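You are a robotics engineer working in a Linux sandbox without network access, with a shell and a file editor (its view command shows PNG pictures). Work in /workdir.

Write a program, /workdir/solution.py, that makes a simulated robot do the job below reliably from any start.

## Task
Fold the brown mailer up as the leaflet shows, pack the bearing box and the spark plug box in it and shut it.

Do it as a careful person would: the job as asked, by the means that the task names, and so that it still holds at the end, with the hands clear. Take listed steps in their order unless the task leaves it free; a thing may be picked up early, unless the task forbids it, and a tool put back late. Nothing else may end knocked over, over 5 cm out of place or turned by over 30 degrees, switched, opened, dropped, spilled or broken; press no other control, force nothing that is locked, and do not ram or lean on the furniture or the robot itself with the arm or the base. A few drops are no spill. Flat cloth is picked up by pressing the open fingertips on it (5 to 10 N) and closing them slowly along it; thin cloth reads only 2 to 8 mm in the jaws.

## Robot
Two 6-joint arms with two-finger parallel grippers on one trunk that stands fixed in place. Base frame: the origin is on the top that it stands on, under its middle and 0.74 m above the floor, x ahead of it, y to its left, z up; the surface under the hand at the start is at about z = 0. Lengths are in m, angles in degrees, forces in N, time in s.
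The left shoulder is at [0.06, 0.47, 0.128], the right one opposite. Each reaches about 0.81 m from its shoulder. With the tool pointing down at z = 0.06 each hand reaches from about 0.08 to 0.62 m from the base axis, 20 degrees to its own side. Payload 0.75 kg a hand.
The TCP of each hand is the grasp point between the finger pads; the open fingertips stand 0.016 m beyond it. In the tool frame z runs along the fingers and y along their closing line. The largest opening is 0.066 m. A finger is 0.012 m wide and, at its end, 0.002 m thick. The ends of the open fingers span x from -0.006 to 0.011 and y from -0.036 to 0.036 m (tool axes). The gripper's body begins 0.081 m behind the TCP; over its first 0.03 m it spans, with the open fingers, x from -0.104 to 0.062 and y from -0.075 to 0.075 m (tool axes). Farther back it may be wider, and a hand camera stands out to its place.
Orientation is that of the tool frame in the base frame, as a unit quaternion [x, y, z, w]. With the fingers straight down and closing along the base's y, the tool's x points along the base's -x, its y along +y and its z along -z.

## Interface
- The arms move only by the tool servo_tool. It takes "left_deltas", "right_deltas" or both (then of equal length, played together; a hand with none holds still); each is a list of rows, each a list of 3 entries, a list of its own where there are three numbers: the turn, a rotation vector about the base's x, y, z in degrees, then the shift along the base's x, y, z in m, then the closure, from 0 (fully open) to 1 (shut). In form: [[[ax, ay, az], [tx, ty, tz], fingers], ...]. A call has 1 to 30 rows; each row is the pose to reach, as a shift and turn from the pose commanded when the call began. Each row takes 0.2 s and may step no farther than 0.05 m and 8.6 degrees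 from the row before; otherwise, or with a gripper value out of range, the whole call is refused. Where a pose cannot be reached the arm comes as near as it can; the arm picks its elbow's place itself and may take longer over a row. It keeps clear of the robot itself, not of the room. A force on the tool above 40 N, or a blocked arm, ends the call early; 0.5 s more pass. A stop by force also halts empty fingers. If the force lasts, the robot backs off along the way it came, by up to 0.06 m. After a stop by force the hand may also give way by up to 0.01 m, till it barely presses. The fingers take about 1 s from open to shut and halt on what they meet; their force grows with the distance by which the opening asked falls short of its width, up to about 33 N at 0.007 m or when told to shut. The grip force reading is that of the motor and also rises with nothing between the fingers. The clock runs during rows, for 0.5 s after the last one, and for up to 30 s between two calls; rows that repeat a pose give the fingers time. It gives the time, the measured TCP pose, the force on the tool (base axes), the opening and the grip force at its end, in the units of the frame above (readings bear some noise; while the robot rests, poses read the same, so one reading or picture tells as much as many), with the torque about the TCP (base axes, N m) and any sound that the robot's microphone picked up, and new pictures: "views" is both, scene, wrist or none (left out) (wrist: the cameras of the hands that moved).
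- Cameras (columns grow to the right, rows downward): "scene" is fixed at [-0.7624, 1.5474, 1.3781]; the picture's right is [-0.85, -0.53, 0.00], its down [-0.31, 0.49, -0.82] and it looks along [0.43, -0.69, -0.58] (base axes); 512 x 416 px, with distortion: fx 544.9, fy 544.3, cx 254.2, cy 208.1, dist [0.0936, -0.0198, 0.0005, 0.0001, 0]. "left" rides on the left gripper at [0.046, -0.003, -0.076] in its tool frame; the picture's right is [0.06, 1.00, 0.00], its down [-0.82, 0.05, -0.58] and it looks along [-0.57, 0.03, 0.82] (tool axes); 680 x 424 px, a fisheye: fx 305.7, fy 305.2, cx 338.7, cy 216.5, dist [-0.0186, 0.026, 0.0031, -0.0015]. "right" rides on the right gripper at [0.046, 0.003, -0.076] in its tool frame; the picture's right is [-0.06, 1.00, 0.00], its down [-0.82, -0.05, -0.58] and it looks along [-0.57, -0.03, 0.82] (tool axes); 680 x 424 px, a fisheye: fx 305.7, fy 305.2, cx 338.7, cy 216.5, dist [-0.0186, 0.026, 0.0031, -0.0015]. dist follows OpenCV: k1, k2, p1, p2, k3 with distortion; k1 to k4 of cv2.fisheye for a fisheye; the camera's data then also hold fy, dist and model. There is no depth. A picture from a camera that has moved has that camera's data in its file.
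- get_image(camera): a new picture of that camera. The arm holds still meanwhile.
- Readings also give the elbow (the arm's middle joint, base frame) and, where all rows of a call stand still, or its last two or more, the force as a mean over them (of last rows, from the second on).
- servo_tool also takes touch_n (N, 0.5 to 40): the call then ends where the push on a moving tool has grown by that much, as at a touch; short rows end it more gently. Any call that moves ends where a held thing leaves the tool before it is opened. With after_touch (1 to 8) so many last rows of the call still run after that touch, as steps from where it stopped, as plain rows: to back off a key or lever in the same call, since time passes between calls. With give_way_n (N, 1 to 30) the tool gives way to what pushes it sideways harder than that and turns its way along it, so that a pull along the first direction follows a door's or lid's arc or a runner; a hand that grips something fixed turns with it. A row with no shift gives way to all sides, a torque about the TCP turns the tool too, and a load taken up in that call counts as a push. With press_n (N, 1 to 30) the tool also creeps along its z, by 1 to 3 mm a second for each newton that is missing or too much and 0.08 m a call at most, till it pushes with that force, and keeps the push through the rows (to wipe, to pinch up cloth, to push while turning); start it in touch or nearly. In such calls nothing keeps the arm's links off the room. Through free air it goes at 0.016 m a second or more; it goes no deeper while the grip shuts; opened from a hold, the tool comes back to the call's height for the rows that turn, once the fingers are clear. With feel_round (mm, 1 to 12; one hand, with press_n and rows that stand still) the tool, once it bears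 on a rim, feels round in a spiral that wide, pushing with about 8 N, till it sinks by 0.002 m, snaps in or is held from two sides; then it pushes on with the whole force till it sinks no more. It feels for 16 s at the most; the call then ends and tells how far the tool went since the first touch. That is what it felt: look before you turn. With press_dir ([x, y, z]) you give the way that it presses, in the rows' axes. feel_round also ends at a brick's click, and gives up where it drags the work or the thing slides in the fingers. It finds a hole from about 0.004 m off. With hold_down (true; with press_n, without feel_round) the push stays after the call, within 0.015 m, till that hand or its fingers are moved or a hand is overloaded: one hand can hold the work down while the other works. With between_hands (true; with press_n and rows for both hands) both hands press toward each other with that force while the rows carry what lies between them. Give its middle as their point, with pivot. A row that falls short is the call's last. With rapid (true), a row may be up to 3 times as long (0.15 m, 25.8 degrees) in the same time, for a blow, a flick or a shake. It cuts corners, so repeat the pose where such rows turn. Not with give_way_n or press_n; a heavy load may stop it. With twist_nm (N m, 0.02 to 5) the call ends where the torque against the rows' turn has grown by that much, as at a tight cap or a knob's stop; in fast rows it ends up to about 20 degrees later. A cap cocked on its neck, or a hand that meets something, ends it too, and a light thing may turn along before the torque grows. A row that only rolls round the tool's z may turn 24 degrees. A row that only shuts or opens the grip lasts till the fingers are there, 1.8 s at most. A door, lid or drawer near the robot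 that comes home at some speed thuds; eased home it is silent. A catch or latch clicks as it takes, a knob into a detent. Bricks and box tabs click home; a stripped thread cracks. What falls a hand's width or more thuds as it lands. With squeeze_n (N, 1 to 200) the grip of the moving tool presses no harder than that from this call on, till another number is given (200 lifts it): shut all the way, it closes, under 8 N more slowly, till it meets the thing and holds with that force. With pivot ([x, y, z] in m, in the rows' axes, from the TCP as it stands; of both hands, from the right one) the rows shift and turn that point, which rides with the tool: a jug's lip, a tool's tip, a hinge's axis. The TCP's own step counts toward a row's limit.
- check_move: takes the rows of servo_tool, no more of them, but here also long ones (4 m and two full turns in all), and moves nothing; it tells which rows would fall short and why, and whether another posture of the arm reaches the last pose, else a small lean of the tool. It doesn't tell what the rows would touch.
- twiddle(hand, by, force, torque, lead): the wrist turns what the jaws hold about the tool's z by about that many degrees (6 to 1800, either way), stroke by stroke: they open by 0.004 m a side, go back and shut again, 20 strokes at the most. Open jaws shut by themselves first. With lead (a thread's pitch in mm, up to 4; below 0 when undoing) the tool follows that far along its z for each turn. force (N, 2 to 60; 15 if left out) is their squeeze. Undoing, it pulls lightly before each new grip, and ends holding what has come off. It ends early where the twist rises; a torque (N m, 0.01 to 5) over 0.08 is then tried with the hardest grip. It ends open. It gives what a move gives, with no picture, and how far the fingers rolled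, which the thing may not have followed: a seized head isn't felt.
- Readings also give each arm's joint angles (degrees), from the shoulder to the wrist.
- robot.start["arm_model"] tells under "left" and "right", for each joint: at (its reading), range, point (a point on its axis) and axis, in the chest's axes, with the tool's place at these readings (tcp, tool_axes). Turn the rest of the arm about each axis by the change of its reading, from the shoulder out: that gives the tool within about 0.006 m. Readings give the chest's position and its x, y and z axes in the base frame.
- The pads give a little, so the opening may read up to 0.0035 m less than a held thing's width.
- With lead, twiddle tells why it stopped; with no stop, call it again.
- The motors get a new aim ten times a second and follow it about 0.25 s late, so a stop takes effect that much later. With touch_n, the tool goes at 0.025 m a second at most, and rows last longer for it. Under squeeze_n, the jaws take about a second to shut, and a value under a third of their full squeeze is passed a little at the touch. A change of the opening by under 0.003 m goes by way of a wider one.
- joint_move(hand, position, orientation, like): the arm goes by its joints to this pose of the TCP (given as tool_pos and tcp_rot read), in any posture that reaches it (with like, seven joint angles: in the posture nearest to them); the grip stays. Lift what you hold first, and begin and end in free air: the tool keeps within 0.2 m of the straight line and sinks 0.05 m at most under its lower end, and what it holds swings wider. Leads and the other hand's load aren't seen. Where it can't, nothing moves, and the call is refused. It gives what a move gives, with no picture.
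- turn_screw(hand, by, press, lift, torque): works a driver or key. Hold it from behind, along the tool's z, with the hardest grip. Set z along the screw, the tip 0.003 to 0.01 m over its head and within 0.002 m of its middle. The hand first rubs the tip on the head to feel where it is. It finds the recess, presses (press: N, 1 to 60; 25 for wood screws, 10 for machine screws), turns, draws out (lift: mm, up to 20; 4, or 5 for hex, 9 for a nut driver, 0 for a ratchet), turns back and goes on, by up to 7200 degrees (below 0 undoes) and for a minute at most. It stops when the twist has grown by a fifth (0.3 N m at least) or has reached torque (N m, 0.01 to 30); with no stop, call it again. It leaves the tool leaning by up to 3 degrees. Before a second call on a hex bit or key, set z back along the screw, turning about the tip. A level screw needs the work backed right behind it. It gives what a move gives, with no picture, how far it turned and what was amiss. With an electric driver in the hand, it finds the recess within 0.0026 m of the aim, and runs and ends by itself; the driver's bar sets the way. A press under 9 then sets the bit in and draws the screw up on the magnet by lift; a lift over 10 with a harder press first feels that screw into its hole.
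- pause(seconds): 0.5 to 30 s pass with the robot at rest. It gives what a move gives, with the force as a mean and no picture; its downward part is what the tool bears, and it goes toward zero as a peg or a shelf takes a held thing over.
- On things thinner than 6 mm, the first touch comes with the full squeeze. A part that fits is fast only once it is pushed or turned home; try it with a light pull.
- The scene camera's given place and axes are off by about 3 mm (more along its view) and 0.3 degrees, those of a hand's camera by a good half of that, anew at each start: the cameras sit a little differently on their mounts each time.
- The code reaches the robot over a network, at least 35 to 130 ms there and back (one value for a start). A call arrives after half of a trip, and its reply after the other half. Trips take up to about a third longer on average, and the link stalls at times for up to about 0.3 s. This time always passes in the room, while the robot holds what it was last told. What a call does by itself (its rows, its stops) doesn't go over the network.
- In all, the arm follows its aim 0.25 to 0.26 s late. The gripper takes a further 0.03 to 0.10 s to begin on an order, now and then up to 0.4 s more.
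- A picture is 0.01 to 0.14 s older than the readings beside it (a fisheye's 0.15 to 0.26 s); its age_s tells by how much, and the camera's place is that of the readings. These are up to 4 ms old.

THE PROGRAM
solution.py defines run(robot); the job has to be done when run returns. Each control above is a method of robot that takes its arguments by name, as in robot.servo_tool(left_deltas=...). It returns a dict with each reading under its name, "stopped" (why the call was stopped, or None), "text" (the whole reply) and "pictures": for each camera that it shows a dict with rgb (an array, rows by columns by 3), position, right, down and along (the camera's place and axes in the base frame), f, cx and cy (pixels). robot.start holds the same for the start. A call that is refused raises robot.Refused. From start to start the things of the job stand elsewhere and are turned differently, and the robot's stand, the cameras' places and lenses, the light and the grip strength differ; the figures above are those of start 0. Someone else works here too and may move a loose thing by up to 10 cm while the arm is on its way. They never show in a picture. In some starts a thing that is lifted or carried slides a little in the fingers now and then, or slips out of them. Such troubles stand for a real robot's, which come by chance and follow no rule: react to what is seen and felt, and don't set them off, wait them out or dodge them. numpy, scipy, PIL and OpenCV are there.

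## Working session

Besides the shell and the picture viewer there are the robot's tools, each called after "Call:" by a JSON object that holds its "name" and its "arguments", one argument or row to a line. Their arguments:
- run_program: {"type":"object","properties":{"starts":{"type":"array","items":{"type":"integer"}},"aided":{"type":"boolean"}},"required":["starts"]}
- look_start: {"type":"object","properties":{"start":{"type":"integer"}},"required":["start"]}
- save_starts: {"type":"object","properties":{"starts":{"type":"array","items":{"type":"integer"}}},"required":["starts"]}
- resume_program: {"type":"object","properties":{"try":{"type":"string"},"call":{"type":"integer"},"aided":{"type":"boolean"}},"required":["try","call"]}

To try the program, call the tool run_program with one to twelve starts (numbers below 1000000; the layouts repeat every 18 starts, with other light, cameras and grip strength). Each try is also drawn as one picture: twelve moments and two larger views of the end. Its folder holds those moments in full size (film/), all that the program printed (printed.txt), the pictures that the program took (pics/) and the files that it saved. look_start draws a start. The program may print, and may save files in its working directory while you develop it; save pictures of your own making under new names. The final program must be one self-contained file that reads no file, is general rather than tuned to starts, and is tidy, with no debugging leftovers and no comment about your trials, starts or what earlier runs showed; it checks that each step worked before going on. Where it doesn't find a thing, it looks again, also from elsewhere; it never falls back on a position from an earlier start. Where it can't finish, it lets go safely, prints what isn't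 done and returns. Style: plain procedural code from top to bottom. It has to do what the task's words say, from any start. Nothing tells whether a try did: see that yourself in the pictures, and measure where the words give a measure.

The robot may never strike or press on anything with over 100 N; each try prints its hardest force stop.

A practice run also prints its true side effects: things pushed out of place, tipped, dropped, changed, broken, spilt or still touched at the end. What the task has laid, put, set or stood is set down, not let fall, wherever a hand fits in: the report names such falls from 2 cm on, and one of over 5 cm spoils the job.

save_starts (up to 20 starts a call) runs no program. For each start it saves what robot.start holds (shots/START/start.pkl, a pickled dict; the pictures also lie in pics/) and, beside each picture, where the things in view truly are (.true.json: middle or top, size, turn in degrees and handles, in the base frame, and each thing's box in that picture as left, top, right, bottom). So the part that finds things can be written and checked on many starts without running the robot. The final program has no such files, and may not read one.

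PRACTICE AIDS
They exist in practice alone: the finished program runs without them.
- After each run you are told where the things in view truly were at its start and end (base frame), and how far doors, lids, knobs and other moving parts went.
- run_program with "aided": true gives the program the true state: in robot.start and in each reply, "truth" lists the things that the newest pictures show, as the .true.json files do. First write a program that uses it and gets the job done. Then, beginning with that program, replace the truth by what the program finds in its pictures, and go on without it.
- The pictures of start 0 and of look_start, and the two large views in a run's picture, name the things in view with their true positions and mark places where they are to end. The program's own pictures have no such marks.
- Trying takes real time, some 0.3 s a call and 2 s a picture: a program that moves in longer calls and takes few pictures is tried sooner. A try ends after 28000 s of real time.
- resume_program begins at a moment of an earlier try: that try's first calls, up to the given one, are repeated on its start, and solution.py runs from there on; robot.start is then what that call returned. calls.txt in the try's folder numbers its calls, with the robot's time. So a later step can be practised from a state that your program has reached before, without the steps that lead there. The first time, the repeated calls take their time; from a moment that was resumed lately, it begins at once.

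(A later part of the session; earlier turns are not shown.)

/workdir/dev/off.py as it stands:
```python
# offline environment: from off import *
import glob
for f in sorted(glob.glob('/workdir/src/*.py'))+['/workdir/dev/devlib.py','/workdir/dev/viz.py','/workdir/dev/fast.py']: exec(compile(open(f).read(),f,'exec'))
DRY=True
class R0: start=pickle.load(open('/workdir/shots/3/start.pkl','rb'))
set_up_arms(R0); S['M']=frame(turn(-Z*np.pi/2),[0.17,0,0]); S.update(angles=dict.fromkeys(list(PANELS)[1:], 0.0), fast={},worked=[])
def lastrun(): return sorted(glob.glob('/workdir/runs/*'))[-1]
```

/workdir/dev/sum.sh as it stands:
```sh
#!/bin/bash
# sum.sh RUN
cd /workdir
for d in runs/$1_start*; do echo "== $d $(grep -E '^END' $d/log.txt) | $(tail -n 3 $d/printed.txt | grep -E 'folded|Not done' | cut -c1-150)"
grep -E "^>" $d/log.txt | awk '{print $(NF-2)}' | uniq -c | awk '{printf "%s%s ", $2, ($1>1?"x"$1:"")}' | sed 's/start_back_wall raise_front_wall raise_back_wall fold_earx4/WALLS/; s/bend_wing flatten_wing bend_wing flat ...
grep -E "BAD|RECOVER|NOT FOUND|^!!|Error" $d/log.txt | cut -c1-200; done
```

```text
truly, parts that move: brown mailer left front ear turns from 90 (shut) to 0 (open) degrees: -0 at the start, -27.9 to 153.5 on the way, 89.5 at the end; brown mailer left wall top turns from 90 (shut) to 0 (open) degrees: 0 at the start, -0.5 to 97.7 on the way, 81.4 at the end; brown mailer left outer wall turns from 90 (shut) to 0 (open) degrees: -0 at the start, -0.1 to 90.5 on the way, 89.6 at the end; brown mailer left inner wall turns from 90 (shut) to 0 (open) degrees: 0 at the start, 0 to 110.2 on the way, 97.8 at the end; brown mailer front wall turns from 90 (shut) to 0 (open) degrees: 0 at the start, 0 to 147 on the way, 89.1 at the end; brown mailer left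 back ear turns from 90 (shut) to 0 (open) degrees: 0 at the start, -23.9 to 152.4 on the way, 89.5 at the end; brown mailer back wall turns from 90 (shut) to 0 (open) degrees: -0 at the start, -0 to 146.4 on the way, 91.2 at the end; brown mailer left lid wing turns from 90 (shut) to 0 (open) degrees: 0 at the start, -1.2 to 160.7 on the way, 94.7 at the end
turn the blank round: stopped in row 14 (right hand): the force on the tool passed its limit at 40 N (the readings are from after the stop); the commanded pose is now the measured one
The mailer is folded, packed and shut.

start 40: the program ran to its end; ended at 1455 s after 625 calls; force stops 1, the hardest at 40 N; side effects: none; picture: runs/080_start40/film.png
truly, at the start (base frame, m): brown mailer middle [0.175, 0.114, 0.002], turned 61.0 degrees; bearing box middle [0.279, 0.446, 0.009], turned -125.0 degrees; brown mailer inside top [0.172, 0.116, 0.003], turned 61.0 degrees; spark plug box middle [0.076, -0.227, 0.011], turned 62.0 degrees; brown mailer right inner wall middle [0.27, 0.283, 0.002], turned to 0.0 degrees (shut 90.0, open 0.0); brown mailer right wall top middle [0.254, 0.253, 0.002], turned to 0.0 degrees (shut 90.0, open 0.0); brown mailer right outer wall middle [0.236, 0.223, 0.002], turned to -0.0 degrees (shut 90.0, open 0.0); brown mailer right front ear middle [0.307, 0.172, 0.002], turned to -0.0 degrees (shut 90.0, open 0.0); brown mailer right back ear middle [0.156, 0.257, 0.002], turned to 0.0 degrees (shut 90.0, open 0.0); brown mailer right lid wing middle [0.075, 0.292, 0.002], turned to 0.0 degrees (shut 90.0, open 0.0)
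truly, at the end (base frame, m): brown mailer left wall top middle [0.25, 0.099, 0.065], turned to 84.4 degrees (shut 90.0, open 0.0); brown mailer right wall top middle [0.254, -0.081, 0.065], turned to 84.1 degrees (shut 90.0, open 0.0); brown mailer left outer wall middle [0.25, 0.102, 0.033], turned to 89.6 degrees (shut 90.0, open 0.0); brown mailer left lid wing middle [0.252, 0.089, 0.039], turned to 93.9 degrees (shut 90.0, open 0.0); brown mailer left inner wall middle [0.25, 0.095, 0.034], turned to 94.9 degrees (shut 90.0, open 0.0); brown mailer right outer wall middle [0.254, -0.085, 0.033], turned to 89.6 degrees (shut 90.0, open 0.0); brown mailer right lid wing middle [0.256, -0.072, 0.039], turned to 93.1 degrees (shut 90.0, open 0.0); brown mailer right inner wall middle [0.254, -0.078, 0.034], turned to 95.2 degrees (shut 90.0, open 0.0); brown mailer lid middle [0.253, 0.009, 0.062], turned to 92.3 degrees (shut 90.0, open 0.0); brown mailer front wall middle [0.195, 0.008, 0.033], turned to 89.1 degrees (shut 90.0, open 0.0); brown mailer tuck flap middle [0.199, 0.008, 0.032], turned to 87.1 degrees (shut 90.0, open 0.0); brown mailer back wall middle [0.308, 0.01, 0.033], turned to 90.0 degrees (shut 90.0, open 0.0)
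truly, parts that move: brown mailer right inner wall turns from 90 (shut) to 0 (open) degrees: 0 at the start, 0 to 101.6 on the way, 95.2 at the end; brown mailer right wall top turns from 90 (shut) to 0 (open) degrees: 0 at the start, -0.5 to 98.1 on the way, 84.1 at the end; brown mailer right outer wall turns from 90 (shut) to 0 (open) degrees: -0 at the start, -0.1 to 90.5 on the way, 89.6 at the end; brown mailer right front ear turns from 90 (shut) to 0 (open) degrees: -0 at the start, -24.9 to 152.6 on the way, 89.5 at the end; brown mailer right back ear turns from 90 (shut) to 0 (open) degrees: 0 at the start, -21.9 to 151.4 on the way, 89.5 at the end; brown mailer right lid wing turns from 90 (shut) to 0 (open) degrees: 0 at the start, 0 to 160.3 on the way, 93.1 at the end; brown mailer back wall turns from 90 (shut) to 0 (open) degrees: -0 at the start, -0 to 145.7 on the way, 90 at the end; brown mailer lid turns from 90 (shut) to 0 (open) degrees: -0 at the start, -12.3 to 92.5 on the way, 92.3 at the end
turn the blank round: stopped in row 6 (left hand): the force on the tool passed its limit at 40 N (the readings are from after the stop); the commanded pose is now the measured one
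The mailer is folded, packed and shut.

start 42: the program ran to its end; ended at 1439 s after 626 calls; force stops 0; side effects: none; picture: runs/080_start42/film.png
truly, at the start (base frame, m): brown mailer middle [0.172, -0.004, 0.002], turned 59.0 degrees; bearing box middle [0.088, 0.333, 0.009], turned -26.0 degrees; brown mailer inside top [0.168, -0.002, 0.003], turned 59.0 degrees; spark plug box middle [0.18, -0.264, 0.011], turned 101.0 degrees; brown mailer right inner wall middle [0.27, 0.163, 0.002], turned to 0.0 degrees (shut 90.0, open 0.0); brown mailer right wall top middle [0.253, 0.134, 0.002], turned to 0.0 degrees (shut 90.0, open 0.0); brown mailer right front ear middle [0.305, 0.051, 0.002], turned to -0.0 degrees (shut 90.0, open 0.0); brown mailer front wall middle [0.247, -0.048, 0.002], turned to 0.0 degrees (shut 90.0, open 0.0); brown mailer right outer wall middle [0.235, 0.104, 0.002], turned to -0.0 degrees (shut 90.0, open 0.0); brown mailer left front ear middle [0.188, -0.147, 0.002], turned to -0.0 degrees (shut 90.0, open 0.0); brown mailer right back ear middle [0.156, 0.139, 0.002], turned to 0.0 degrees (shut 90.0, open 0.0); brown mailer left outer wall middle [0.108, -0.111, 0.002], turned to -0.0 degrees (shut 90.0, open 0.0); brown mailer left wall top middle [0.09, -0.141, 0.002], turned to 0.0 degrees (shut 90.0, open 0.0); brown mailer left inner wall middle [0.073, -0.171, 0.002], turned to 0.0 degrees (shut 90.0, open 0.0); brown mailer back wall middle [0.096, 0.041, 0.002], turned to -0.0 degrees (shut 90.0, open 0.0); brown mailer right lid wing middle [0.075, 0.176, 0.002], turned to 0.0 degrees (shut 90.0, open 0.0)
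truly, at the end (base frame, m): brown mailer left wall top middle [0.249, 0.095, 0.065], turned to 81.2 degrees (shut 90.0, open 0.0); brown mailer right wall top middle [0.247, -0.086, 0.065], turned to 84.9 degrees (shut 90.0, open 0.0); brown mailer left outer wall middle [0.249, 0.098, 0.033], turned to 89.6 degrees (shut 90.0, open 0.0); brown mailer left lid wing middle [0.25, 0.085, 0.039], turned to 93.7 degrees (shut 90.0, open 0.0); brown mailer left inner wall middle [0.249, 0.091, 0.035], turned to 98.0 degrees (shut 90.0, open 0.0); brown mailer right outer wall middle [0.247, -0.089, 0.033], turned to 89.6 degrees (shut 90.0, open 0.0); brown mailer right lid wing middle [0.248, -0.076, 0.039], turned to 94.1 degrees (shut 90.0, open 0.0); brown mailer right inner wall middle [0.247, -0.082, 0.034], turned to 94.5 degrees (shut 90.0, open 0.0); brown mailer lid middle [0.248, 0.004, 0.062], turned to 91.2 degrees (shut 90.0, open 0.0); brown mailer front wall middle [0.191, 0.005, 0.033], turned to 89.1 degrees (shut 90.0, open 0.0); brown mailer tuck flap middle [0.194, 0.005, 0.032], turned to 88.4 degrees (shut 90.0, open 0.0); brown mailer back wall middle [0.304, 0.004, 0.033], turned to 91.2 degrees (shut 90.0, open 0.0)
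truly, parts that move: brown mailer right inner wall turns from 90 (shut) to 0 (open) degrees: 0 at the start, 0 to 101.6 on the way, 94.5 at the end; brown mailer right wall top turns from 90 (shut) to 0 (open) degrees: 0 at the start, -0.4 to 98.3 on the way, 84.9 at the end; brown mailer right front ear turns from 90 (shut) to 0 (open) degrees: -0 at the start, -27.9 to 153 on the way, 89.5 at the end; brown mailer front wall turns from 90 (shut) to 0 (open) degrees: 0 at the start, 0 to 146.8 on the way, 89.1 at the end; brown mailer right outer wall turns from 90 (shut) to 0 (open) degrees: -0 at the start, -0.1 to 90.5 on the way, 89.6 at the end; brown mailer left front ear turns from 90 (shut) to 0 (open) degrees: -0 at the start, -27.9 to 152.6 on the way, 89.5 at the end; brown mailer right back ear turns from 90 (shut) to 0 (open) degrees: 0 at the start, -21.4 to 150 on the way, 89.5 at the end; brown mailer left outer wall turns from 90 (shut) to 0 (open) degrees: -0 at the start, -0.1 to 90.5 on the way, 89.6 at the end
move the spark plug box aside: the spark plug box is not between the fingers
The mailer is folded, packed and shut.

start 43: the program ran to its end; ended at 1506 s after 638 calls; force stops 1, the hardest at 40 N; side effects: none; picture: runs/080_start43/film.png
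truly, at the start (base frame, m): brown mailer middle [0.175, 0.055, 0.002], turned 107.0 degrees; bearing box middle [0.296, 0.347, 0.009], turned -43.0 degrees; brown mailer inside top [0.171, 0.053, 0.003], turned 107.0 degrees; spark plug box middle [0.167, -0.367, 0.011], turned 121.0 degrees; brown mailer left front ear middle [0.291, -0.03, 0.002], turned to -0.0 degrees (shut 90.0, open 0.0); brown mailer left wall top middle [0.222, -0.098, 0.002], turned to 0.0 degrees (shut 90.0, open 0.0); brown mailer left inner wall middle [0.232, -0.131, 0.002], turned to 0.0 degrees (shut 90.0, open 0.0); brown mailer left outer wall middle [0.211, -0.065, 0.002], turned to -0.0 degrees (shut 90.0, open 0.0); brown mailer right front ear middle [0.224, 0.19, 0.002], turned to -0.0 degrees (shut 90.0, open 0.0); brown mailer front wall middle [0.259, 0.08, 0.002], turned to 0.0 degrees (shut 90.0, open 0.0); brown mailer left back ear middle [0.126, -0.081, 0.002], turned to 0.0 degrees (shut 90.0, open 0.0); brown mailer right outer wall middle [0.138, 0.174, 0.002], turned to -0.0 degrees (shut 90.0, open 0.0); brown mailer right wall top middle [0.128, 0.207, 0.002], turned to 0.0 degrees (shut 90.0, open 0.0); brown mailer right inner wall middle [0.118, 0.24, 0.002], turned to 0.0 degrees (shut 90.0, open 0.0); brown mailer back wall middle [0.09, 0.029, 0.002], turned to -0.0 degrees (shut 90.0, open 0.0); brown mailer left lid wing middle [0.038, -0.097, 0.002], turned to 0.0 degrees (shut 90.0, open 0.0)
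truly, at the end (base frame, m): brown mailer left wall top middle [0.254, 0.103, 0.065], turned to 81.5 degrees (shut 90.0, open 0.0); brown mailer right wall top middle [0.251, -0.078, 0.065], turned to 82.1 degrees (shut 90.0, open 0.0); brown mailer left outer wall middle [0.254, 0.106, 0.033], turned to 89.6 degrees (shut 90.0, open 0.0); brown mailer left lid wing middle [0.255, 0.094, 0.039], turned to 91.8 degrees (shut 90.0, open 0.0); brown mailer left inner wall middle [0.254, 0.099, 0.035], turned to 97.8 degrees (shut 90.0, open 0.0); brown mailer right outer wall middle [0.251, -0.081, 0.033], turned to 89.6 degrees (shut 90.0, open 0.0); brown mailer right lid wing middle [0.253, -0.068, 0.039], turned to 93.5 degrees (shut 90.0, open 0.0); brown mailer right inner wall middle [0.251, -0.074, 0.034], turned to 97.1 degrees (shut 90.0, open 0.0); brown mailer lid middle [0.253, 0.013, 0.062], turned to 91.6 degrees (shut 90.0, open 0.0); brown mailer front wall middle [0.196, 0.013, 0.033], turned to 89.1 degrees (shut 90.0, open 0.0); brown mailer tuck flap middle [0.199, 0.013, 0.032], turned to 88.0 degrees (shut 90.0, open 0.0); brown mailer back wall middle [0.309, 0.012, 0.033], turned to 90.8 degrees (shut 90.0, open 0.0); mailer leaflet middle [-0.225, 0.053, 0.133], turned 78.0 degrees
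truly, parts that move: brown mailer left front ear turns from 90 (shut) to 0 (open) degrees: -0 at the start, -27.9 to 151.3 on the way, 89.5 at the end; brown mailer left wall top turns from 90 (shut) to 0 (open) degrees: 0 at the start, -0.4 to 98.2 on the way, 81.5 at the end; brown mailer left inner wall turns from 90 (shut) to 0 (open) degrees: 0 at the start, 0 to 109.3 on the way, 97.8 at the end; brown mailer left outer wall turns from 90 (shut) to 0 (open) degrees: -0 at the start, -0.2 to 90.5 on the way, 89.6 at the end; brown mailer right front ear turns from 90 (shut) to 0 (open) degrees: -0 at the start, -13.1 to 150.1 on the way, 89.5 at the end; brown mailer front wall turns from 90 (shut) to 0 (open) degrees: 0 at the start, 0 to 146.8 on the way, 89.1 at the end; brown mailer left back ear turns from 90 (shut) to 0 (open) degrees: 0 at the start, -21.4 to 151.7 on the way, 89.5 at the end; brown mailer right outer wall turns from 90 (shut) to 0 (open) degrees: -0 at the start, -0.1 to 90.4 on the way, 89.6 at the end
fold the right back ear: stopped in row 19 (left hand): the force on the tool passed its limit at 40 N (the readings are from after the stop); the commanded pose is now the measured one
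The mailer is folded, packed and shut.

start 45: the program ran to its end; ended at 1440 s after 625 calls; force stops 0; side effects: none; picture: runs/080_start45/film.png
truly, at the start (base frame, m): brown mailer middle [0.174, -0.046, 0.002], turned -61.0 degrees; bearing box middle [0.195, -0.375, 0.009], turned 102.0 degrees; brown mailer inside top [0.178, -0.044, 0.003], turned -61.0 degrees; spark plug box middle [0.259, 0.358, 0.011], turned -71.0 degrees; brown mailer lid middle [0.327, 0.039, 0.002], turned to -0.0 degrees (shut 90.0, open 0.0); brown mailer tuck flap middle [0.399, 0.079, 0.002], turned to -0.0 degrees (shut 90.0, open 0.0); brown mailer left lid wing middle [0.276, 0.131, 0.002], turned to 0.0 degrees (shut 90.0, open 0.0); brown mailer back wall middle [0.251, -0.003, 0.002], turned to -0.0 degrees (shut 90.0, open 0.0); brown mailer right lid wing middle [0.378, -0.053, 0.002], turned to 0.0 degrees (shut 90.0, open 0.0); brown mailer left back ear middle [0.194, 0.097, 0.002], turned to 0.0 degrees (shut 90.0, open 0.0); brown mailer right back ear middle [0.306, -0.104, 0.002], turned to 0.0 degrees (shut 90.0, open 0.0); mailer leaflet middle [0.575, -0.063, 0.133], turned -98.0 degrees; brown mailer right inner wall middle [0.268, -0.216, 0.002], turned to 0.0 degrees (shut 90.0, open 0.0); brown mailer right wall top middle [0.252, -0.186, 0.002], turned to 0.0 degrees (shut 90.0, open 0.0); brown mailer right outer wall middle [0.235, -0.155, 0.002], turned to -0.0 degrees (shut 90.0, open 0.0); brown mailer left outer wall middle [0.114, 0.063, 0.002], turned to -0.0 degrees (shut 90.0, open 0.0)
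truly, at the end (base frame, m): brown mailer left wall top middle [0.255, 0.096, 0.065], turned to 82.9 degrees (shut 90.0, open 0.0); brown mailer right wall top middle [0.248, -0.084, 0.065], turned to 80.8 degrees (shut 90.0, open 0.0); brown mailer left outer wall middle [0.256, 0.1, 0.033], turned to 89.6 degrees (shut 90.0, open 0.0); brown mailer right outer wall middle [0.248, -0.087, 0.033], turned to 89.6 degrees (shut 90.0, open 0.0); brown mailer left lid wing middle [0.257, 0.086, 0.039], turned to 95.3 degrees (shut 90.0, open 0.0); brown mailer left inner wall middle [0.255, 0.093, 0.034], turned to 96.4 degrees (shut 90.0, open 0.0); brown mailer right lid wing middle [0.25, -0.075, 0.039], turned to 91.6 degrees (shut 90.0, open 0.0); brown mailer right inner wall middle [0.248, -0.08, 0.035], turned to 98.5 degrees (shut 90.0, open 0.0); brown mailer lid middle [0.253, 0.006, 0.062], turned to 92.1 degrees (shut 90.0, open 0.0); brown mailer front wall middle [0.195, 0.009, 0.033], turned to 89.1 degrees (shut 90.0, open 0.0); brown mailer tuck flap middle [0.198, 0.008, 0.032], turned to 87.4 degrees (shut 90.0, open 0.0); brown mailer back wall middle [0.308, 0.004, 0.033], turned to 90.2 degrees (shut 90.0, open 0.0); mailer leaflet middle [0.575, -0.063, 0.133], turned -98.0 degrees
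truly, parts that move: brown mailer lid turns from 90 (shut) to 0 (open) degrees: -0 at the start, -12.4 to 92.3 on the way, 92.1 at the end; brown mailer tuck flap turns from 90 (shut) to 0 (open) degrees: -0 at the start, -1.2 to 121.4 on the way, 87.4 at the end; brown mailer left lid wing turns from 90 (shut) to 0 (open) degrees: 0 at the start, -0.6 to 161.7 on the way, 95.3 at the end; brown mailer back wall turns from 90 (shut) to 0 (open) degrees: -0 at the start, -0 to 145.3 on the way, 90.2 at the end; brown mailer right lid wing turns from 90 (shut) to 0 (open) degrees: 0 at the start, -0.1 to 161.1 on the way, 91.6 at the end; brown mailer left back ear turns from 90 (shut) to 0 (open) degrees: 0 at the start, -21 to 149.5 on the way, 89.5 at the end; brown mailer right back ear turns from 90 (shut) to 0 (open) degrees: 0 at the start, -21 to 150.9 on the way, 89.5 at the end; brown mailer right inner wall turns from 90 (shut) to 0 (open) degrees: 0 at the start, 0 to 109.7 on the way, 98.5 at the end
The mailer is folded, packed and shut.

start 47: the program ran to its end; ended at 1497 s after 645 calls; force stops 0; side effects: none; picture: runs/080_start47/film.png
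truly, at the start (base frame, m): brown mailer middle [0.195, 0.028, 0.002], turned 83.0 degrees; bearing box middle [0.089, 0.263, 0.009], turned 71.0 degrees; brown mailer inside top [0.191, 0.028, 0.003], turned 83.0 degrees; spark plug box middle [0.094, -0.316, 0.011], turned 31.0 degrees; brown mailer left front ear middle [0.266, -0.097, 0.002], turned to -0.0 degrees (shut 90.0, open 0.0); brown mailer front wall middle [0.282, 0.017, 0.002], turned to 0.0 degrees (shut 90.0, open 0.0); brown mailer right front ear middle [0.295, 0.131, 0.002], turned to -0.0 degrees (shut 90.0, open 0.0); brown mailer left outer wall middle [0.179, -0.096, 0.002], turned to -0.0 degrees (shut 90.0, open 0.0); brown mailer left wall top middle [0.175, -0.131, 0.002], turned to 0.0 degrees (shut 90.0, open 0.0); brown mailer left inner wall middle [0.17, -0.165, 0.002], turned to 0.0 degrees (shut 90.0, open 0.0); brown mailer right wall top middle [0.215, 0.187, 0.002], turned to 0.0 degrees (shut 90.0, open 0.0); brown mailer right outer wall middle [0.211, 0.152, 0.002], turned to -0.0 degrees (shut 90.0, open 0.0); brown mailer right inner wall middle [0.219, 0.221, 0.002], turned to 0.0 degrees (shut 90.0, open 0.0); brown mailer left back ear middle [0.095, -0.075, 0.002], turned to 0.0 degrees (shut 90.0, open 0.0); brown mailer back wall middle [0.108, 0.039, 0.002], turned to -0.0 degrees (shut 90.0, open 0.0); brown mailer right back ear middle [0.124, 0.153, 0.002], turned to 0.0 degrees (shut 90.0, open 0.0)
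truly, at the end (base frame, m): brown mailer right wall top middle [0.245, -0.088, 0.065], turned to 76.6 degrees (shut 90.0, open 0.0); brown mailer left wall top middle [0.244, 0.093, 0.065], turned to 83.0 degrees (shut 90.0, open 0.0); brown mailer right outer wall middle [0.245, -0.091, 0.033], turned to 89.7 degrees (shut 90.0, open 0.0); brown mailer left outer wall middle [0.244, 0.096, 0.033], turned to 89.6 degrees (shut 90.0, open 0.0); brown mailer right lid wing middle [0.246, -0.079, 0.039], turned to 91.7 degrees (shut 90.0, open 0.0); brown mailer left lid wing middle [0.246, 0.083, 0.039], turned to 93.7 degrees (shut 90.0, open 0.0); brown mailer right inner wall middle [0.245, -0.084, 0.035], turned to 102.6 degrees (shut 90.0, open 0.0); brown mailer left inner wall middle [0.244, 0.089, 0.034], turned to 96.3 degrees (shut 90.0, open 0.0); brown mailer lid middle [0.245, 0.002, 0.062], turned to 91.6 degrees (shut 90.0, open 0.0); brown mailer front wall middle [0.188, 0.002, 0.033], turned to 89.1 degrees (shut 90.0, open 0.0); brown mailer tuck flap middle [0.191, 0.002, 0.032], turned to 87.9 degrees (shut 90.0, open 0.0); brown mailer back wall middle [0.301, 0.002, 0.033], turned to 90.7 degrees (shut 90.0, open 0.0)
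truly, parts that move: brown mailer left front ear turns from 90 (shut) to 0 (open) degrees: -0 at the start, -27.9 to 151.5 on the way, 89.5 at the end; brown mailer front wall turns from 90 (shut) to 0 (open) degrees: 0 at the start, 0 to 146.6 on the way, 89.1 at the end; brown mailer right front ear turns from 90 (shut) to 0 (open) degrees: -0 at the start, -27.9 to 151.6 on the way, 89.5 at the end; brown mailer left outer wall turns from 90 (shut) to 0 (open) degrees: -0 at the start, -1.4 to 90.4 on the way, 89.6 at the end; brown mailer left wall top turns from 90 (shut) to 0 (open) degrees: 0 at the start, -0.3 to 98 on the way, 83 at the end; brown mailer left inner wall turns from 90 (shut) to 0 (open) degrees: 0 at the start, 0 to 100.9 on the way, 96.3 at the end; brown mailer right wall top turns from 90 (shut) to 0 (open) degrees: 0 at the start, -0.3 to 85.5 on the way, 76.6 at the end; brown mailer right outer wall turns from 90 (shut) to 0 (open) degrees: -0 at the start, -0.1 to 90.4 on the way, 89.7 at the end
The mailer is folded, packed and shut.

start 49: the program ran to its end; ended at 1441 s after 618 calls; force stops 0; side effects: none; picture: runs/080_start49/film.png
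truly, at the start (base frame, m): brown mailer middle [0.187, 0.027, 0.002], turned 99.0 degrees; bearing box middle [-0.002, 0.311, 0.009], turned -130.0 degrees; brown mailer inside top [0.183, 0.026, 0.003], turned 99.0 degrees; spark plug box middle [0.234, -0.288, 0.011], turned 40.0 degrees; brown mailer left front ear middle [0.291, -0.073, 0.002], turned to -0.0 degrees (shut 90.0, open 0.0); brown mailer right front ear middle [0.254, 0.154, 0.002], turned to -0.0 degrees (shut 90.0, open 0.0); brown mailer left outer wall middle [0.208, -0.097, 0.002], turned to -0.0 degrees (shut 90.0, open 0.0); brown mailer left wall top middle [0.213, -0.131, 0.002], turned to 0.0 degrees (shut 90.0, open 0.0); brown mailer front wall middle [0.274, 0.041, 0.002], turned to 0.0 degrees (shut 90.0, open 0.0); brown mailer left inner wall middle [0.219, -0.165, 0.002], turned to 0.0 degrees (shut 90.0, open 0.0); brown mailer right wall top middle [0.161, 0.184, 0.002], turned to 0.0 degrees (shut 90.0, open 0.0); brown mailer right outer wall middle [0.167, 0.15, 0.002], turned to -0.0 degrees (shut 90.0, open 0.0); brown mailer right inner wall middle [0.156, 0.218, 0.002], turned to 0.0 degrees (shut 90.0, open 0.0); brown mailer left back ear middle [0.12, -0.101, 0.002], turned to 0.0 degrees (shut 90.0, open 0.0); brown mailer back wall middle [0.1, 0.012, 0.002], turned to -0.0 degrees (shut 90.0, open 0.0); brown mailer right back ear middle [0.083, 0.126, 0.002], turned to 0.0 degrees (shut 90.0, open 0.0)
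truly, at the end (base frame, m): brown mailer right wall top middle [0.249, -0.085, 0.065], turned to 85.5 degrees (shut 90.0, open 0.0); brown mailer left wall top middle [0.251, 0.096, 0.065], turned to 82.1 degrees (shut 90.0, open 0.0); brown mailer right outer wall middle [0.249, -0.088, 0.033], turned to 89.6 degrees (shut 90.0, open 0.0); brown mailer left outer wall middle [0.251, 0.099, 0.033], turned to 89.6 degrees (shut 90.0, open 0.0); brown mailer right lid wing middle [0.25, -0.075, 0.039], turned to 93.7 degrees (shut 90.0, open 0.0); brown mailer left lid wing middle [0.252, 0.086, 0.039], turned to 93.5 degrees (shut 90.0, open 0.0); brown mailer right inner wall middle [0.249, -0.081, 0.034], turned to 93.8 degrees (shut 90.0, open 0.0); brown mailer left inner wall middle [0.251, 0.092, 0.034], turned to 97.2 degrees (shut 90.0, open 0.0); brown mailer lid middle [0.251, 0.006, 0.062], turned to 91.4 degrees (shut 90.0, open 0.0); brown mailer front wall middle [0.193, 0.006, 0.033], turned to 89.1 degrees (shut 90.0, open 0.0); brown mailer tuck flap middle [0.196, 0.006, 0.032], turned to 88.2 degrees (shut 90.0, open 0.0); brown mailer back wall middle [0.306, 0.005, 0.033], turned to 91.0 degrees (shut 90.0, open 0.0)
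truly, parts that move: brown mailer left front ear turns from 90 (shut) to 0 (open) degrees: -0 at the start, -25.9 to 154.5 on the way, 89.5 at the end; brown mailer right front ear turns from 90 (shut) to 0 (open) degrees: -0 at the start, -25.9 to 152 on the way, 89.5 at the end; brown mailer left outer wall turns from 90 (shut) to 0 (open) degrees: -0 at the start, -0.1 to 90.5 on the way, 89.6 at the end; brown mailer left wall top turns from 90 (shut) to 0 (open) degrees: 0 at the start, -0.4 to 98.8 on the way, 82.1 at the end; brown mailer front wall turns from 90 (shut) to 0 (open) degrees: 0 at the start, 0 to 145.7 on the way, 89.1 at the end; brown mailer left inner wall turns from 90 (shut) to 0 (open) degrees: 0 at the start, 0 to 110.5 on the way, 97.2 at the end; brown mailer right wall top turns from 90 (shut) to 0 (open) degrees: 0 at the start, -0.4 to 98.2 on the way, 85.5 at the end; brown mailer right outer wall turns from 90 (shut) to 0 (open) degrees: -0 at the start, -0.1 to 90.4 on the way, 89.6 at the end
The mailer is folded, packed and shut.

start 51: the program ran to its end; ended at 1482 s after 642 calls; force stops 0; side effects: none; picture: runs/080_start51/film.png
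truly, at the start (base frame, m): brown mailer middle [0.22, 0.018, 0.002], turned 106.0 degrees; bearing box middle [0.118, 0.352, 0.009], turned -128.0 degrees; brown mailer inside top [0.216, 0.017, 0.003], turned 106.0 degrees; spark plug box middle [0.094, -0.311, 0.011], turned -117.0 degrees; brown mailer left outer wall middle [0.254, -0.102, 0.002], turned to -0.0 degrees (shut 90.0, open 0.0); brown mailer left front ear middle [0.335, -0.068, 0.002], turned to -0.0 degrees (shut 90.0, open 0.0); brown mailer left wall top middle [0.264, -0.135, 0.002], turned to 0.0 degrees (shut 90.0, open 0.0); brown mailer front wall middle [0.304, 0.042, 0.002], turned to 0.0 degrees (shut 90.0, open 0.0); brown mailer right front ear middle [0.272, 0.153, 0.002], turned to -0.0 degrees (shut 90.0, open 0.0); brown mailer left inner wall middle [0.273, -0.168, 0.002], turned to 0.0 degrees (shut 90.0, open 0.0); brown mailer left back ear middle [0.168, -0.116, 0.002], turned to 0.0 degrees (shut 90.0, open 0.0); brown mailer back wall middle [0.135, -0.006, 0.002], turned to -0.0 degrees (shut 90.0, open 0.0); brown mailer right wall top middle [0.176, 0.172, 0.002], turned to 0.0 degrees (shut 90.0, open 0.0); brown mailer right outer wall middle [0.186, 0.139, 0.002], turned to -0.0 degrees (shut 90.0, open 0.0); brown mailer right inner wall middle [0.167, 0.205, 0.002], turned to 0.0 degrees (shut 90.0, open 0.0); brown mailer left lid wing middle [0.081, -0.131, 0.002], turned to 0.0 degrees (shut 90.0, open 0.0)
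truly, at the end (base frame, m): brown mailer left wall top middle [0.245, 0.097, 0.065], turned to 84.3 degrees (shut 90.0, open 0.0); brown mailer right wall top middle [0.248, -0.083, 0.065], turned to 84.0 degrees (shut 90.0, open 0.0); brown mailer left outer wall middle [0.245, 0.101, 0.033], turned to 89.6 degrees (shut 90.0, open 0.0); brown mailer left lid wing middle [0.246, 0.087, 0.039], turned to 94.5 degrees (shut 90.0, open 0.0); brown mailer left inner wall middle [0.245, 0.093, 0.034], turned to 95.0 degrees (shut 90.0, open 0.0); brown mailer right outer wall middle [0.249, -0.086, 0.033], turned to 89.6 degrees (shut 90.0, open 0.0); brown mailer right lid wing middle [0.249, -0.074, 0.039], turned to 92.4 degrees (shut 90.0, open 0.0); brown mailer right inner wall middle [0.248, -0.079, 0.034], turned to 95.3 degrees (shut 90.0, open 0.0); brown mailer lid middle [0.247, 0.007, 0.062], turned to 91.4 degrees (shut 90.0, open 0.0); brown mailer front wall middle [0.19, 0.006, 0.033], turned to 89.1 degrees (shut 90.0, open 0.0); brown mailer tuck flap middle [0.193, 0.006, 0.032], turned to 88.2 degrees (shut 90.0, open 0.0); brown mailer back wall middle [0.303, 0.008, 0.033], turned to 90.9 degrees (shut 90.0, open 0.0); mailer leaflet middle [-0.23, 0.062, 0.133], turned 96.0 degrees
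truly, parts that move: brown mailer left outer wall turns from 90 (shut) to 0 (open) degrees: -0 at the start, -0.1 to 90.4 on the way, 89.6 at the end; brown mailer left front ear turns from 90 (shut) to 0 (open) degrees: -0 at the start, -28.6 to 153.2 on the way, 89.5 at the end; brown mailer left wall top turns from 90 (shut) to 0 (open) degrees: 0 at the start, -0.6 to 98.2 on the way, 84.3 at the end; brown mailer front wall turns from 90 (shut) to 0 (open) degrees: 0 at the start, 0 to 147.2 on the way, 89.1 at the end; brown mailer right front ear turns from 90 (shut) to 0 (open) degrees: -0 at the start, -28.6 to 153.5 on the way, 89.5 at the end; brown mailer left inner wall turns from 90 (shut) to 0 (open) degrees: 0 at the start, 0 to 99.2 on the way, 95 at the end; brown mailer left back ear turns from 90 (shut) to 0 (open) degrees: 0 at the start, -22.7 to 152.7 on the way, 89.5 at the end; brown mailer back wall turns from 90 (shut) to 0 (open) degrees: -0 at the start, -0.1 to 146 on the way, 90.9 at the end
pack the spark plug box: stopped in row 2 (right hand): the held thing left the tool; the commanded pose is now the measured one
The mailer is folded, packed and shut.

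start 52: the program ran to its end; ended at 1415 s after 622 calls; force stops 0; side effects: none; picture: runs/080_start52/film.png
truly, at the start (base frame, m): brown mailer middle [0.153, 0.102, 0.002], turned 79.0 degrees; bearing box middle [0.245, 0.348, 0.009], turned -15.0 degrees; brown mailer inside top [0.149, 0.103, 0.003], turned 79.0 degrees; spark plug box middle [0.095, -0.255, 0.011], turned -93.0 degrees; brown mailer right inner wall middle [0.19, 0.293, 0.002], turned to 0.0 degrees (shut 90.0, open 0.0); brown mailer right wall top middle [0.184, 0.259, 0.002], turned to 0.0 degrees (shut 90.0, open 0.0); brown mailer right front ear middle [0.26, 0.199, 0.002], turned to -0.0 degrees (shut 90.0, open 0.0); brown mailer right outer wall middle [0.177, 0.225, 0.002], turned to -0.0 degrees (shut 90.0, open 0.0); brown mailer right back ear middle [0.09, 0.232, 0.002], turned to 0.0 degrees (shut 90.0, open 0.0); brown mailer front wall middle [0.239, 0.085, 0.002], turned to 0.0 degrees (shut 90.0, open 0.0); brown mailer right lid wing middle [0.002, 0.239, 0.002], turned to 0.0 degrees (shut 90.0, open 0.0); brown mailer back wall middle [0.066, 0.119, 0.002], turned to -0.0 degrees (shut 90.0, open 0.0)
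truly, at the end (base frame, m): brown mailer left wall top middle [0.256, 0.099, 0.065], turned to 80.8 degrees (shut 90.0, open 0.0); brown mailer right wall top middle [0.255, -0.082, 0.065], turned to 83.6 degrees (shut 90.0, open 0.0); brown mailer left outer wall middle [0.256, 0.102, 0.033], turned to 89.6 degrees (shut 90.0, open 0.0); brown mailer left lid wing middle [0.256, 0.089, 0.039], turned to 93.7 degrees (shut 90.0, open 0.0); brown mailer left inner wall middle [0.256, 0.095, 0.035], turned to 98.5 degrees (shut 90.0, open 0.0); brown mailer right outer wall middle [0.255, -0.085, 0.033], turned to 89.6 degrees (shut 90.0, open 0.0); brown mailer right lid wing middle [0.256, -0.072, 0.039], turned to 92.9 degrees (shut 90.0, open 0.0); brown mailer right inner wall middle [0.255, -0.078, 0.034], turned to 95.7 degrees (shut 90.0, open 0.0); brown mailer lid middle [0.255, 0.008, 0.062], turned to 91.1 degrees (shut 90.0, open 0.0); brown mailer front wall middle [0.198, 0.009, 0.033], turned to 89.1 degrees (shut 90.0, open 0.0); brown mailer tuck flap middle [0.201, 0.009, 0.032], turned to 88.5 degrees (shut 90.0, open 0.0); brown mailer back wall middle [0.311, 0.008, 0.033], turned to 91.2 degrees (shut 90.0, open 0.0)
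truly, parts that move: brown mailer right inner wall turns from 90 (shut) to 0 (open) degrees: 0 at the start, 0 to 99.3 on the way, 95.7 at the end; brown mailer right wall top turns from 90 (shut) to 0 (open) degrees: 0 at the start, -0.4 to 98.2 on the way, 83.6 at the end; brown mailer right front ear turns from 90 (shut) to 0 (open) degrees: -0 at the start, -27.9 to 153.6 on the way, 89.5 at the end; brown mailer right outer wall turns from 90 (shut) to 0 (open) degrees: -0 at the start, -0.1 to 90.4 on the way, 89.6 at the end; brown mailer right back ear turns from 90 (shut) to 0 (open) degrees: 0 at the start, -24.4 to 150.3 on the way, 89.5 at the end; brown mailer front wall turns from 90 (shut) to 0 (open) degrees: 0 at the start, 0 to 147.1 on the way, 89.1 at the end; brown mailer right lid wing turns from 90 (shut) to 0 (open) degrees: 0 at the start, -0.1 to 160.3 on the way, 92.9 at the end; brown mailer back wall turns from 90 (shut) to 0 (open) degrees: -0 at the start, -0 to 146.6 on the way, 91.2 at the end
pack the spark plug box: stopped in row 5 (right hand): the force on the tool changed by as much as was asked; the commanded pose now lies on the row's line, as far along as the tool got
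The mailer is folded, packed and shut.

start 53: the program ran to its end; ended at 1408 s after 616 calls; force stops 0; side effects: none; picture: runs/080_start53/film.png
truly, at the start (base frame, m): brown mailer middle [0.15, -0.007, 0.002], turned -106.0 degrees; bearing box middle [0.041, -0.313, 0.009], turned -63.0 degrees; brown mailer inside top [0.154, -0.008, 0.003], turned -106.0 degrees; spark plug box middle [0.116, 0.295, 0.011], turned 37.0 degrees; brown mailer left lid wing middle [0.346, 0.047, 0.002], turned to 0.0 degrees (shut 90.0, open 0.0); brown mailer left back ear middle [0.264, 0.08, 0.002], turned to 0.0 degrees (shut 90.0, open 0.0); brown mailer right lid wing middle [0.29, -0.155, 0.002], turned to 0.0 degrees (shut 90.0, open 0.0); brown mailer tuck flap middle [0.398, -0.076, 0.002], turned to -0.0 degrees (shut 90.0, open 0.0); brown mailer lid middle [0.318, -0.054, 0.002], turned to -0.0 degrees (shut 90.0, open 0.0); brown mailer left wall top middle [0.193, 0.147, 0.002], turned to 0.0 degrees (shut 90.0, open 0.0); brown mailer left outer wall middle [0.183, 0.113, 0.002], turned to -0.0 degrees (shut 90.0, open 0.0); brown mailer left inner wall middle [0.202, 0.18, 0.002], turned to 0.0 degrees (shut 90.0, open 0.0); brown mailer back wall middle [0.235, -0.031, 0.002], turned to -0.0 degrees (shut 90.0, open 0.0); mailer leaflet middle [0.555, 0.0, 0.133], turned -84.0 degrees; brown mailer right back ear middle [0.202, -0.141, 0.002], turned to 0.0 degrees (shut 90.0, open 0.0); brown mailer left front ear middle [0.097, 0.127, 0.002], turned to -0.0 degrees (shut 90.0, open 0.0)
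truly, at the end (base frame, m): brown mailer left wall top middle [0.25, 0.098, 0.065], turned to 83.0 degrees (shut 90.0, open 0.0); brown mailer right wall top middle [0.246, -0.082, 0.065], turned to 83.4 degrees (shut 90.0, open 0.0); brown mailer right outer wall middle [0.246, -0.085, 0.033], turned to 89.6 degrees (shut 90.0, open 0.0); brown mailer left outer wall middle [0.25, 0.102, 0.033], turned to 89.6 degrees (shut 90.0, open 0.0); brown mailer left lid wing middle [0.252, 0.089, 0.039], turned to 92.1 degrees (shut 90.0, open 0.0); brown mailer right lid wing middle [0.248, -0.073, 0.039], turned to 91.4 degrees (shut 90.0, open 0.0); brown mailer left inner wall middle [0.25, 0.095, 0.034], turned to 96.3 degrees (shut 90.0, open 0.0); brown mailer right inner wall middle [0.246, -0.078, 0.034], turned to 95.9 degrees (shut 90.0, open 0.0); brown mailer lid middle [0.249, 0.008, 0.062], turned to 91.8 degrees (shut 90.0, open 0.0); brown mailer front wall middle [0.191, 0.009, 0.033], turned to 89.1 degrees (shut 90.0, open 0.0); brown mailer tuck flap middle [0.195, 0.009, 0.032], turned to 87.7 degrees (shut 90.0, open 0.0); brown mailer back wall middle [0.304, 0.007, 0.033], turned to 90.5 degrees (shut 90.0, open 0.0); mailer leaflet middle [0.555, 0.0, 0.133], turned -84.0 degrees
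truly, parts that move: brown mailer left lid wing turns from 90 (shut) to 0 (open) degrees: 0 at the start, -0.7 to 161.3 on the way, 92.1 at the end; brown mailer left back ear turns from 90 (shut) to 0 (open) degrees: 0 at the start, -23.1 to 152.2 on the way, 89.5 at the end; brown mailer right lid wing turns from 90 (shut) to 0 (open) degrees: 0 at the start, -0.1 to 161 on the way, 91.4 at the end; brown mailer tuck flap turns from 90 (shut) to 0 (open) degrees: -0 at the start, -1.7 to 122.2 on the way, 87.7 at the end; brown mailer lid turns from 90 (shut) to 0 (open) degrees: -0 at the start, -12.7 to 91.9 on the way, 91.8 at the end; brown mailer left wall top turns from 90 (shut) to 0 (open) degrees: 0 at the start, -0.5 to 98.1 on the way, 83 at the end; brown mailer left outer wall turns from 90 (shut) to 0 (open) degrees: -0 at the start, -0.3 to 90.4 on the way, 89.6 at the end; brown mailer left inner wall turns from 90 (shut) to 0 (open) degrees: 0 at the start, 0 to 99.4 on the way, 96.3 at the end
pack the spark plug box: stopped in row 10 (left hand): the held thing left the tool; the commanded pose is now the measured one
The mailer is folded, packed and shut.
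```

```bash
cd /workdir && dev/sum.sh 080 && cat dev/spy.py && cat dev/k.py | head -30
```

```text
== runs/080_start36 END 616 real 1382 cpu 33 | The mailer is folded, packed and shut.
put_asidex2 WALLS lock_side raise_side lock_side raise_side packx2 WINGS shut_lid 
!! The mailer is folded, packed and shut.
== runs/080_start37 END 599 real 1394 cpu 33 | The mailer is folded, packed and shut.
put_aside place WALLS lock_side raise_side lock_side raise_side packx2 WINGS shut_lid 
    look_at_box spb 452 NOT FOUND [0.55, 0.55]
!! The mailer is folded, packed and shut.
== runs/080_start38 END 637 real 1478 cpu 34 | The mailer is folded, packed and shut.
put_asidex2 placex2 WALLS lock_side raise_side lock_side raise_side packx2 WINGS shut_lid 
!! turn the blank round: stopped in row 14 (right hand): the force on the tool passed its limit at 40 N (the readings are from after the stop); the commanded pose is now the measured one
!! The mailer is folded, packed and shut.
== runs/080_start40 END 625 real 1458 cpu 35 | The mailer is folded, packed and shut.
put_aside placex2 WALLS lock_side raise_side lock_side raise_side packx2 WINGS shut_lid 
!! turn the blank round: stopped in row 6 (left hand): the force on the tool passed its limit at 40 N (the readings are from after the stop); the commanded pose is now the measured one
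    look_at_box spb 480 NOT FOUND [0.77, 0.77]
!! The mailer is folded, packed and shut.
== runs/080_start42 END 626 real 1448 cpu 34 | The mailer is folded, packed and shut.
put_asidex2 place WALLS lock_side raise_side lock_side raise_side packx2 WINGS shut_lid 
!! move the spark plug box aside: the spark plug box is not between the fingers
    look_at_box spb 479 NOT FOUND [0.77, 0.77]
!! The mailer is folded, packed and shut.
== runs/080_start43 END 638 real 1497 cpu 36 | The mailer is folded, packed and shut.
place start_back_wall raise_front_wall raise_back_wall fold_earx5 lock_side raise_side lock_side raise_side packx2 WINGS shut_lid 
!! fold the right back ear: stopped in row 19 (left hand): the force on the tool passed its limit at 40 N (the readings are from after the stop); the commanded pose is now the measured one
    look_at_box spb 490 NOT FOUND [0.79, 0.79]
!! The mailer is folded, packed and shut.
== runs/080_start45 END 625 real 1449 cpu 35 | The mailer is folded, packed and shut.
place WALLS lock_side raise_side lock_side raise_side packx3 WINGS shut_lid 
    look_at_box spb 439 NOT FOUND [0.46, 0.77]
    find_boxes spb 442 NOT FOUND [0.28, 0.28, 0.76, 0.76]
    look_at_box spb 450 NOT FOUND [0.41, 0.78]
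    find_boxes spb 454 NOT FOUND [0.29, 0.29, 0.74, 0.63]
    look_at_box spb 473 NOT FOUND [0.46, 0.78]
!! The mailer is folded, packed and shut.
== runs/080_start47 END 645 real 1510 cpu 35 | The mailer is folded, packed and shut.
put_asidex2 place WALLS lock_side raise_side lock_side raise_side packx2 WINGS shut_lid 
    look_at_box spb 496 NOT FOUND [0.78, 0.78]
!! The mailer is folded, packed and shut.
== runs/080_start49 END 618 real 1442 cpu 33 | The mailer is folded, packed and shut.
put_aside place WALLS lock_side raise_side lock_side raise_side packx2 WINGS shut_lid 
    look_at_box spb 473 NOT FOUND [0.78, 0.78]
!! The mailer is folded, packed and shut.
== runs/080_start51 END 642 real 1479 cpu 34 | The mailer is folded, packed and shut.
put_aside place WALLS lock_side raise_side lock_side raise_side packx3 WINGS shut_lid 
!! pack the spark plug box: stopped in row 2 (right hand): the held thing left the tool; the commanded pose is now the measured one
    look_at_box spb 499 NOT FOUND [0.8, 0.8]
!! The mailer is folded, packed and shut.
== runs/080_start52 END 622 real 1428 cpu 35 | The mailer is folded, packed and shut.
put_aside place WALLS lock_side raise_side lock_side raise_side packx3 WINGS shut_lid 
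!! pack the spark plug box: stopped in row 5 (right hand): the force on the tool changed by as much as was asked; the commanded pose now lies on the row's line, as far along as the tool got
    look_at_box spb 474 NOT FOUND [0.79, 0.79]
!! The mailer is folded, packed and shut.
== runs/080_start53 END 616 real 1381 cpu 34 | The mailer is folded, packed and shut.
put_aside place WALLS lock_side raise_side lock_side raise_side packx3 WINGS shut_lid 
!! pack the spark plug box: stopped in row 10 (left hand): the held thing left the tool; the commanded pose is now the measured one
!! The mailer is folded, packed and shut.
# truth after each move of chosen steps
SPY={'roll_side':'wall','raise_side':'wall','raise_front_wall':'lid','prise_lid':'lid','erect_back_wall':'lid','shut_lid':'lid','bend_wing':'lid','flatten_wing':'lid','bend_tuck':'lid'}
_move=move
def move(hand,*a,**k):
    _move(hand,*a,**k); fr=sys._getframe(1); name=fr.f_code.co_name; I=lambda v:' '.join('%d'%round(x) for x in v)
    if DRY: return
    r=S['reply']; F=lambda h:I(S['M'][:3,:3].T@r[h+'_contact_force'])
    if name in SPY and TRUTH and not(len(a)==1 and not isinstance(a[0],tuple) and k.get('step',1)>0.011 and 'opening' not in k):
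        side=fr.f_locals.get('hand',hand); S['robot'].get_image(camera=hand); A=true_angles(); t=TRUTH['brown mailer']
        tip=1000*apply(inverse(S['M'])@where(hand),[0.00275,0,TIP]); rel=1000*apply(inverse(S['M']),t['centre'])
        ks=[side+' outer wall',side+' wall top',side+' inner wall',side+' front ear',side+' back ear','front wall','back wall','lid'] if SPY[name]=='wall' else ['lid','tuck flap','left lid wing','right lid wing','front wall','back wall']
        log(f"      .{name[:7]} {hand[0]}{S['robot']._calls} [{I(A.get(n,0) for n in ks)}] tip {I(tip)} F {F(hand)} op {r[hand+'_opening']*1000:.0f}/{r[hand+'_finger_force']:.0f} M {I(rel)} t{t['tilt']}")
# k.py run first last : calls with tips and forces
from off import *
run=sorted(glob.glob(f'/workdir/runs/{sys.argv[1]}*'))[-1]; A,arms=pickle.load(open(run+'/all.pkl','rb'))
np.set_printoptions(precision=0)
for n,k,names,goals,M,r in A:
    if int(sys.argv[2])<=n<=int(sys.argv[3]) and k!='get_image':
        who=[x for x in names if x.split(':')[0] not in('play','move','travel','wait','g')][:2]; o=[]
        for h in (sys.argv[4:] or HANDS):
            q=np.radians(r[h+'_joint angles'])[JOINTS]; T=forward(arms[h],q+arms[h]['offset'])[0]
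            o.append(f"{h[0]} {1000*apply(inverse(M)@T,[0.00275,0,TIP])} F{M[:3,:3].T@r[h+'_contact_force']} op{r[h+'_opening']*1000:.0f}/{r[h+'_finger_force']:.0f}"+(f' q{np.degrees(q)}' if os.environ.get('Q') else ''))
        print(n,f"t{r['time']:.0f}",*who,*o,(r['stopped'] or '')[:50],r.get('heard') or '')
```

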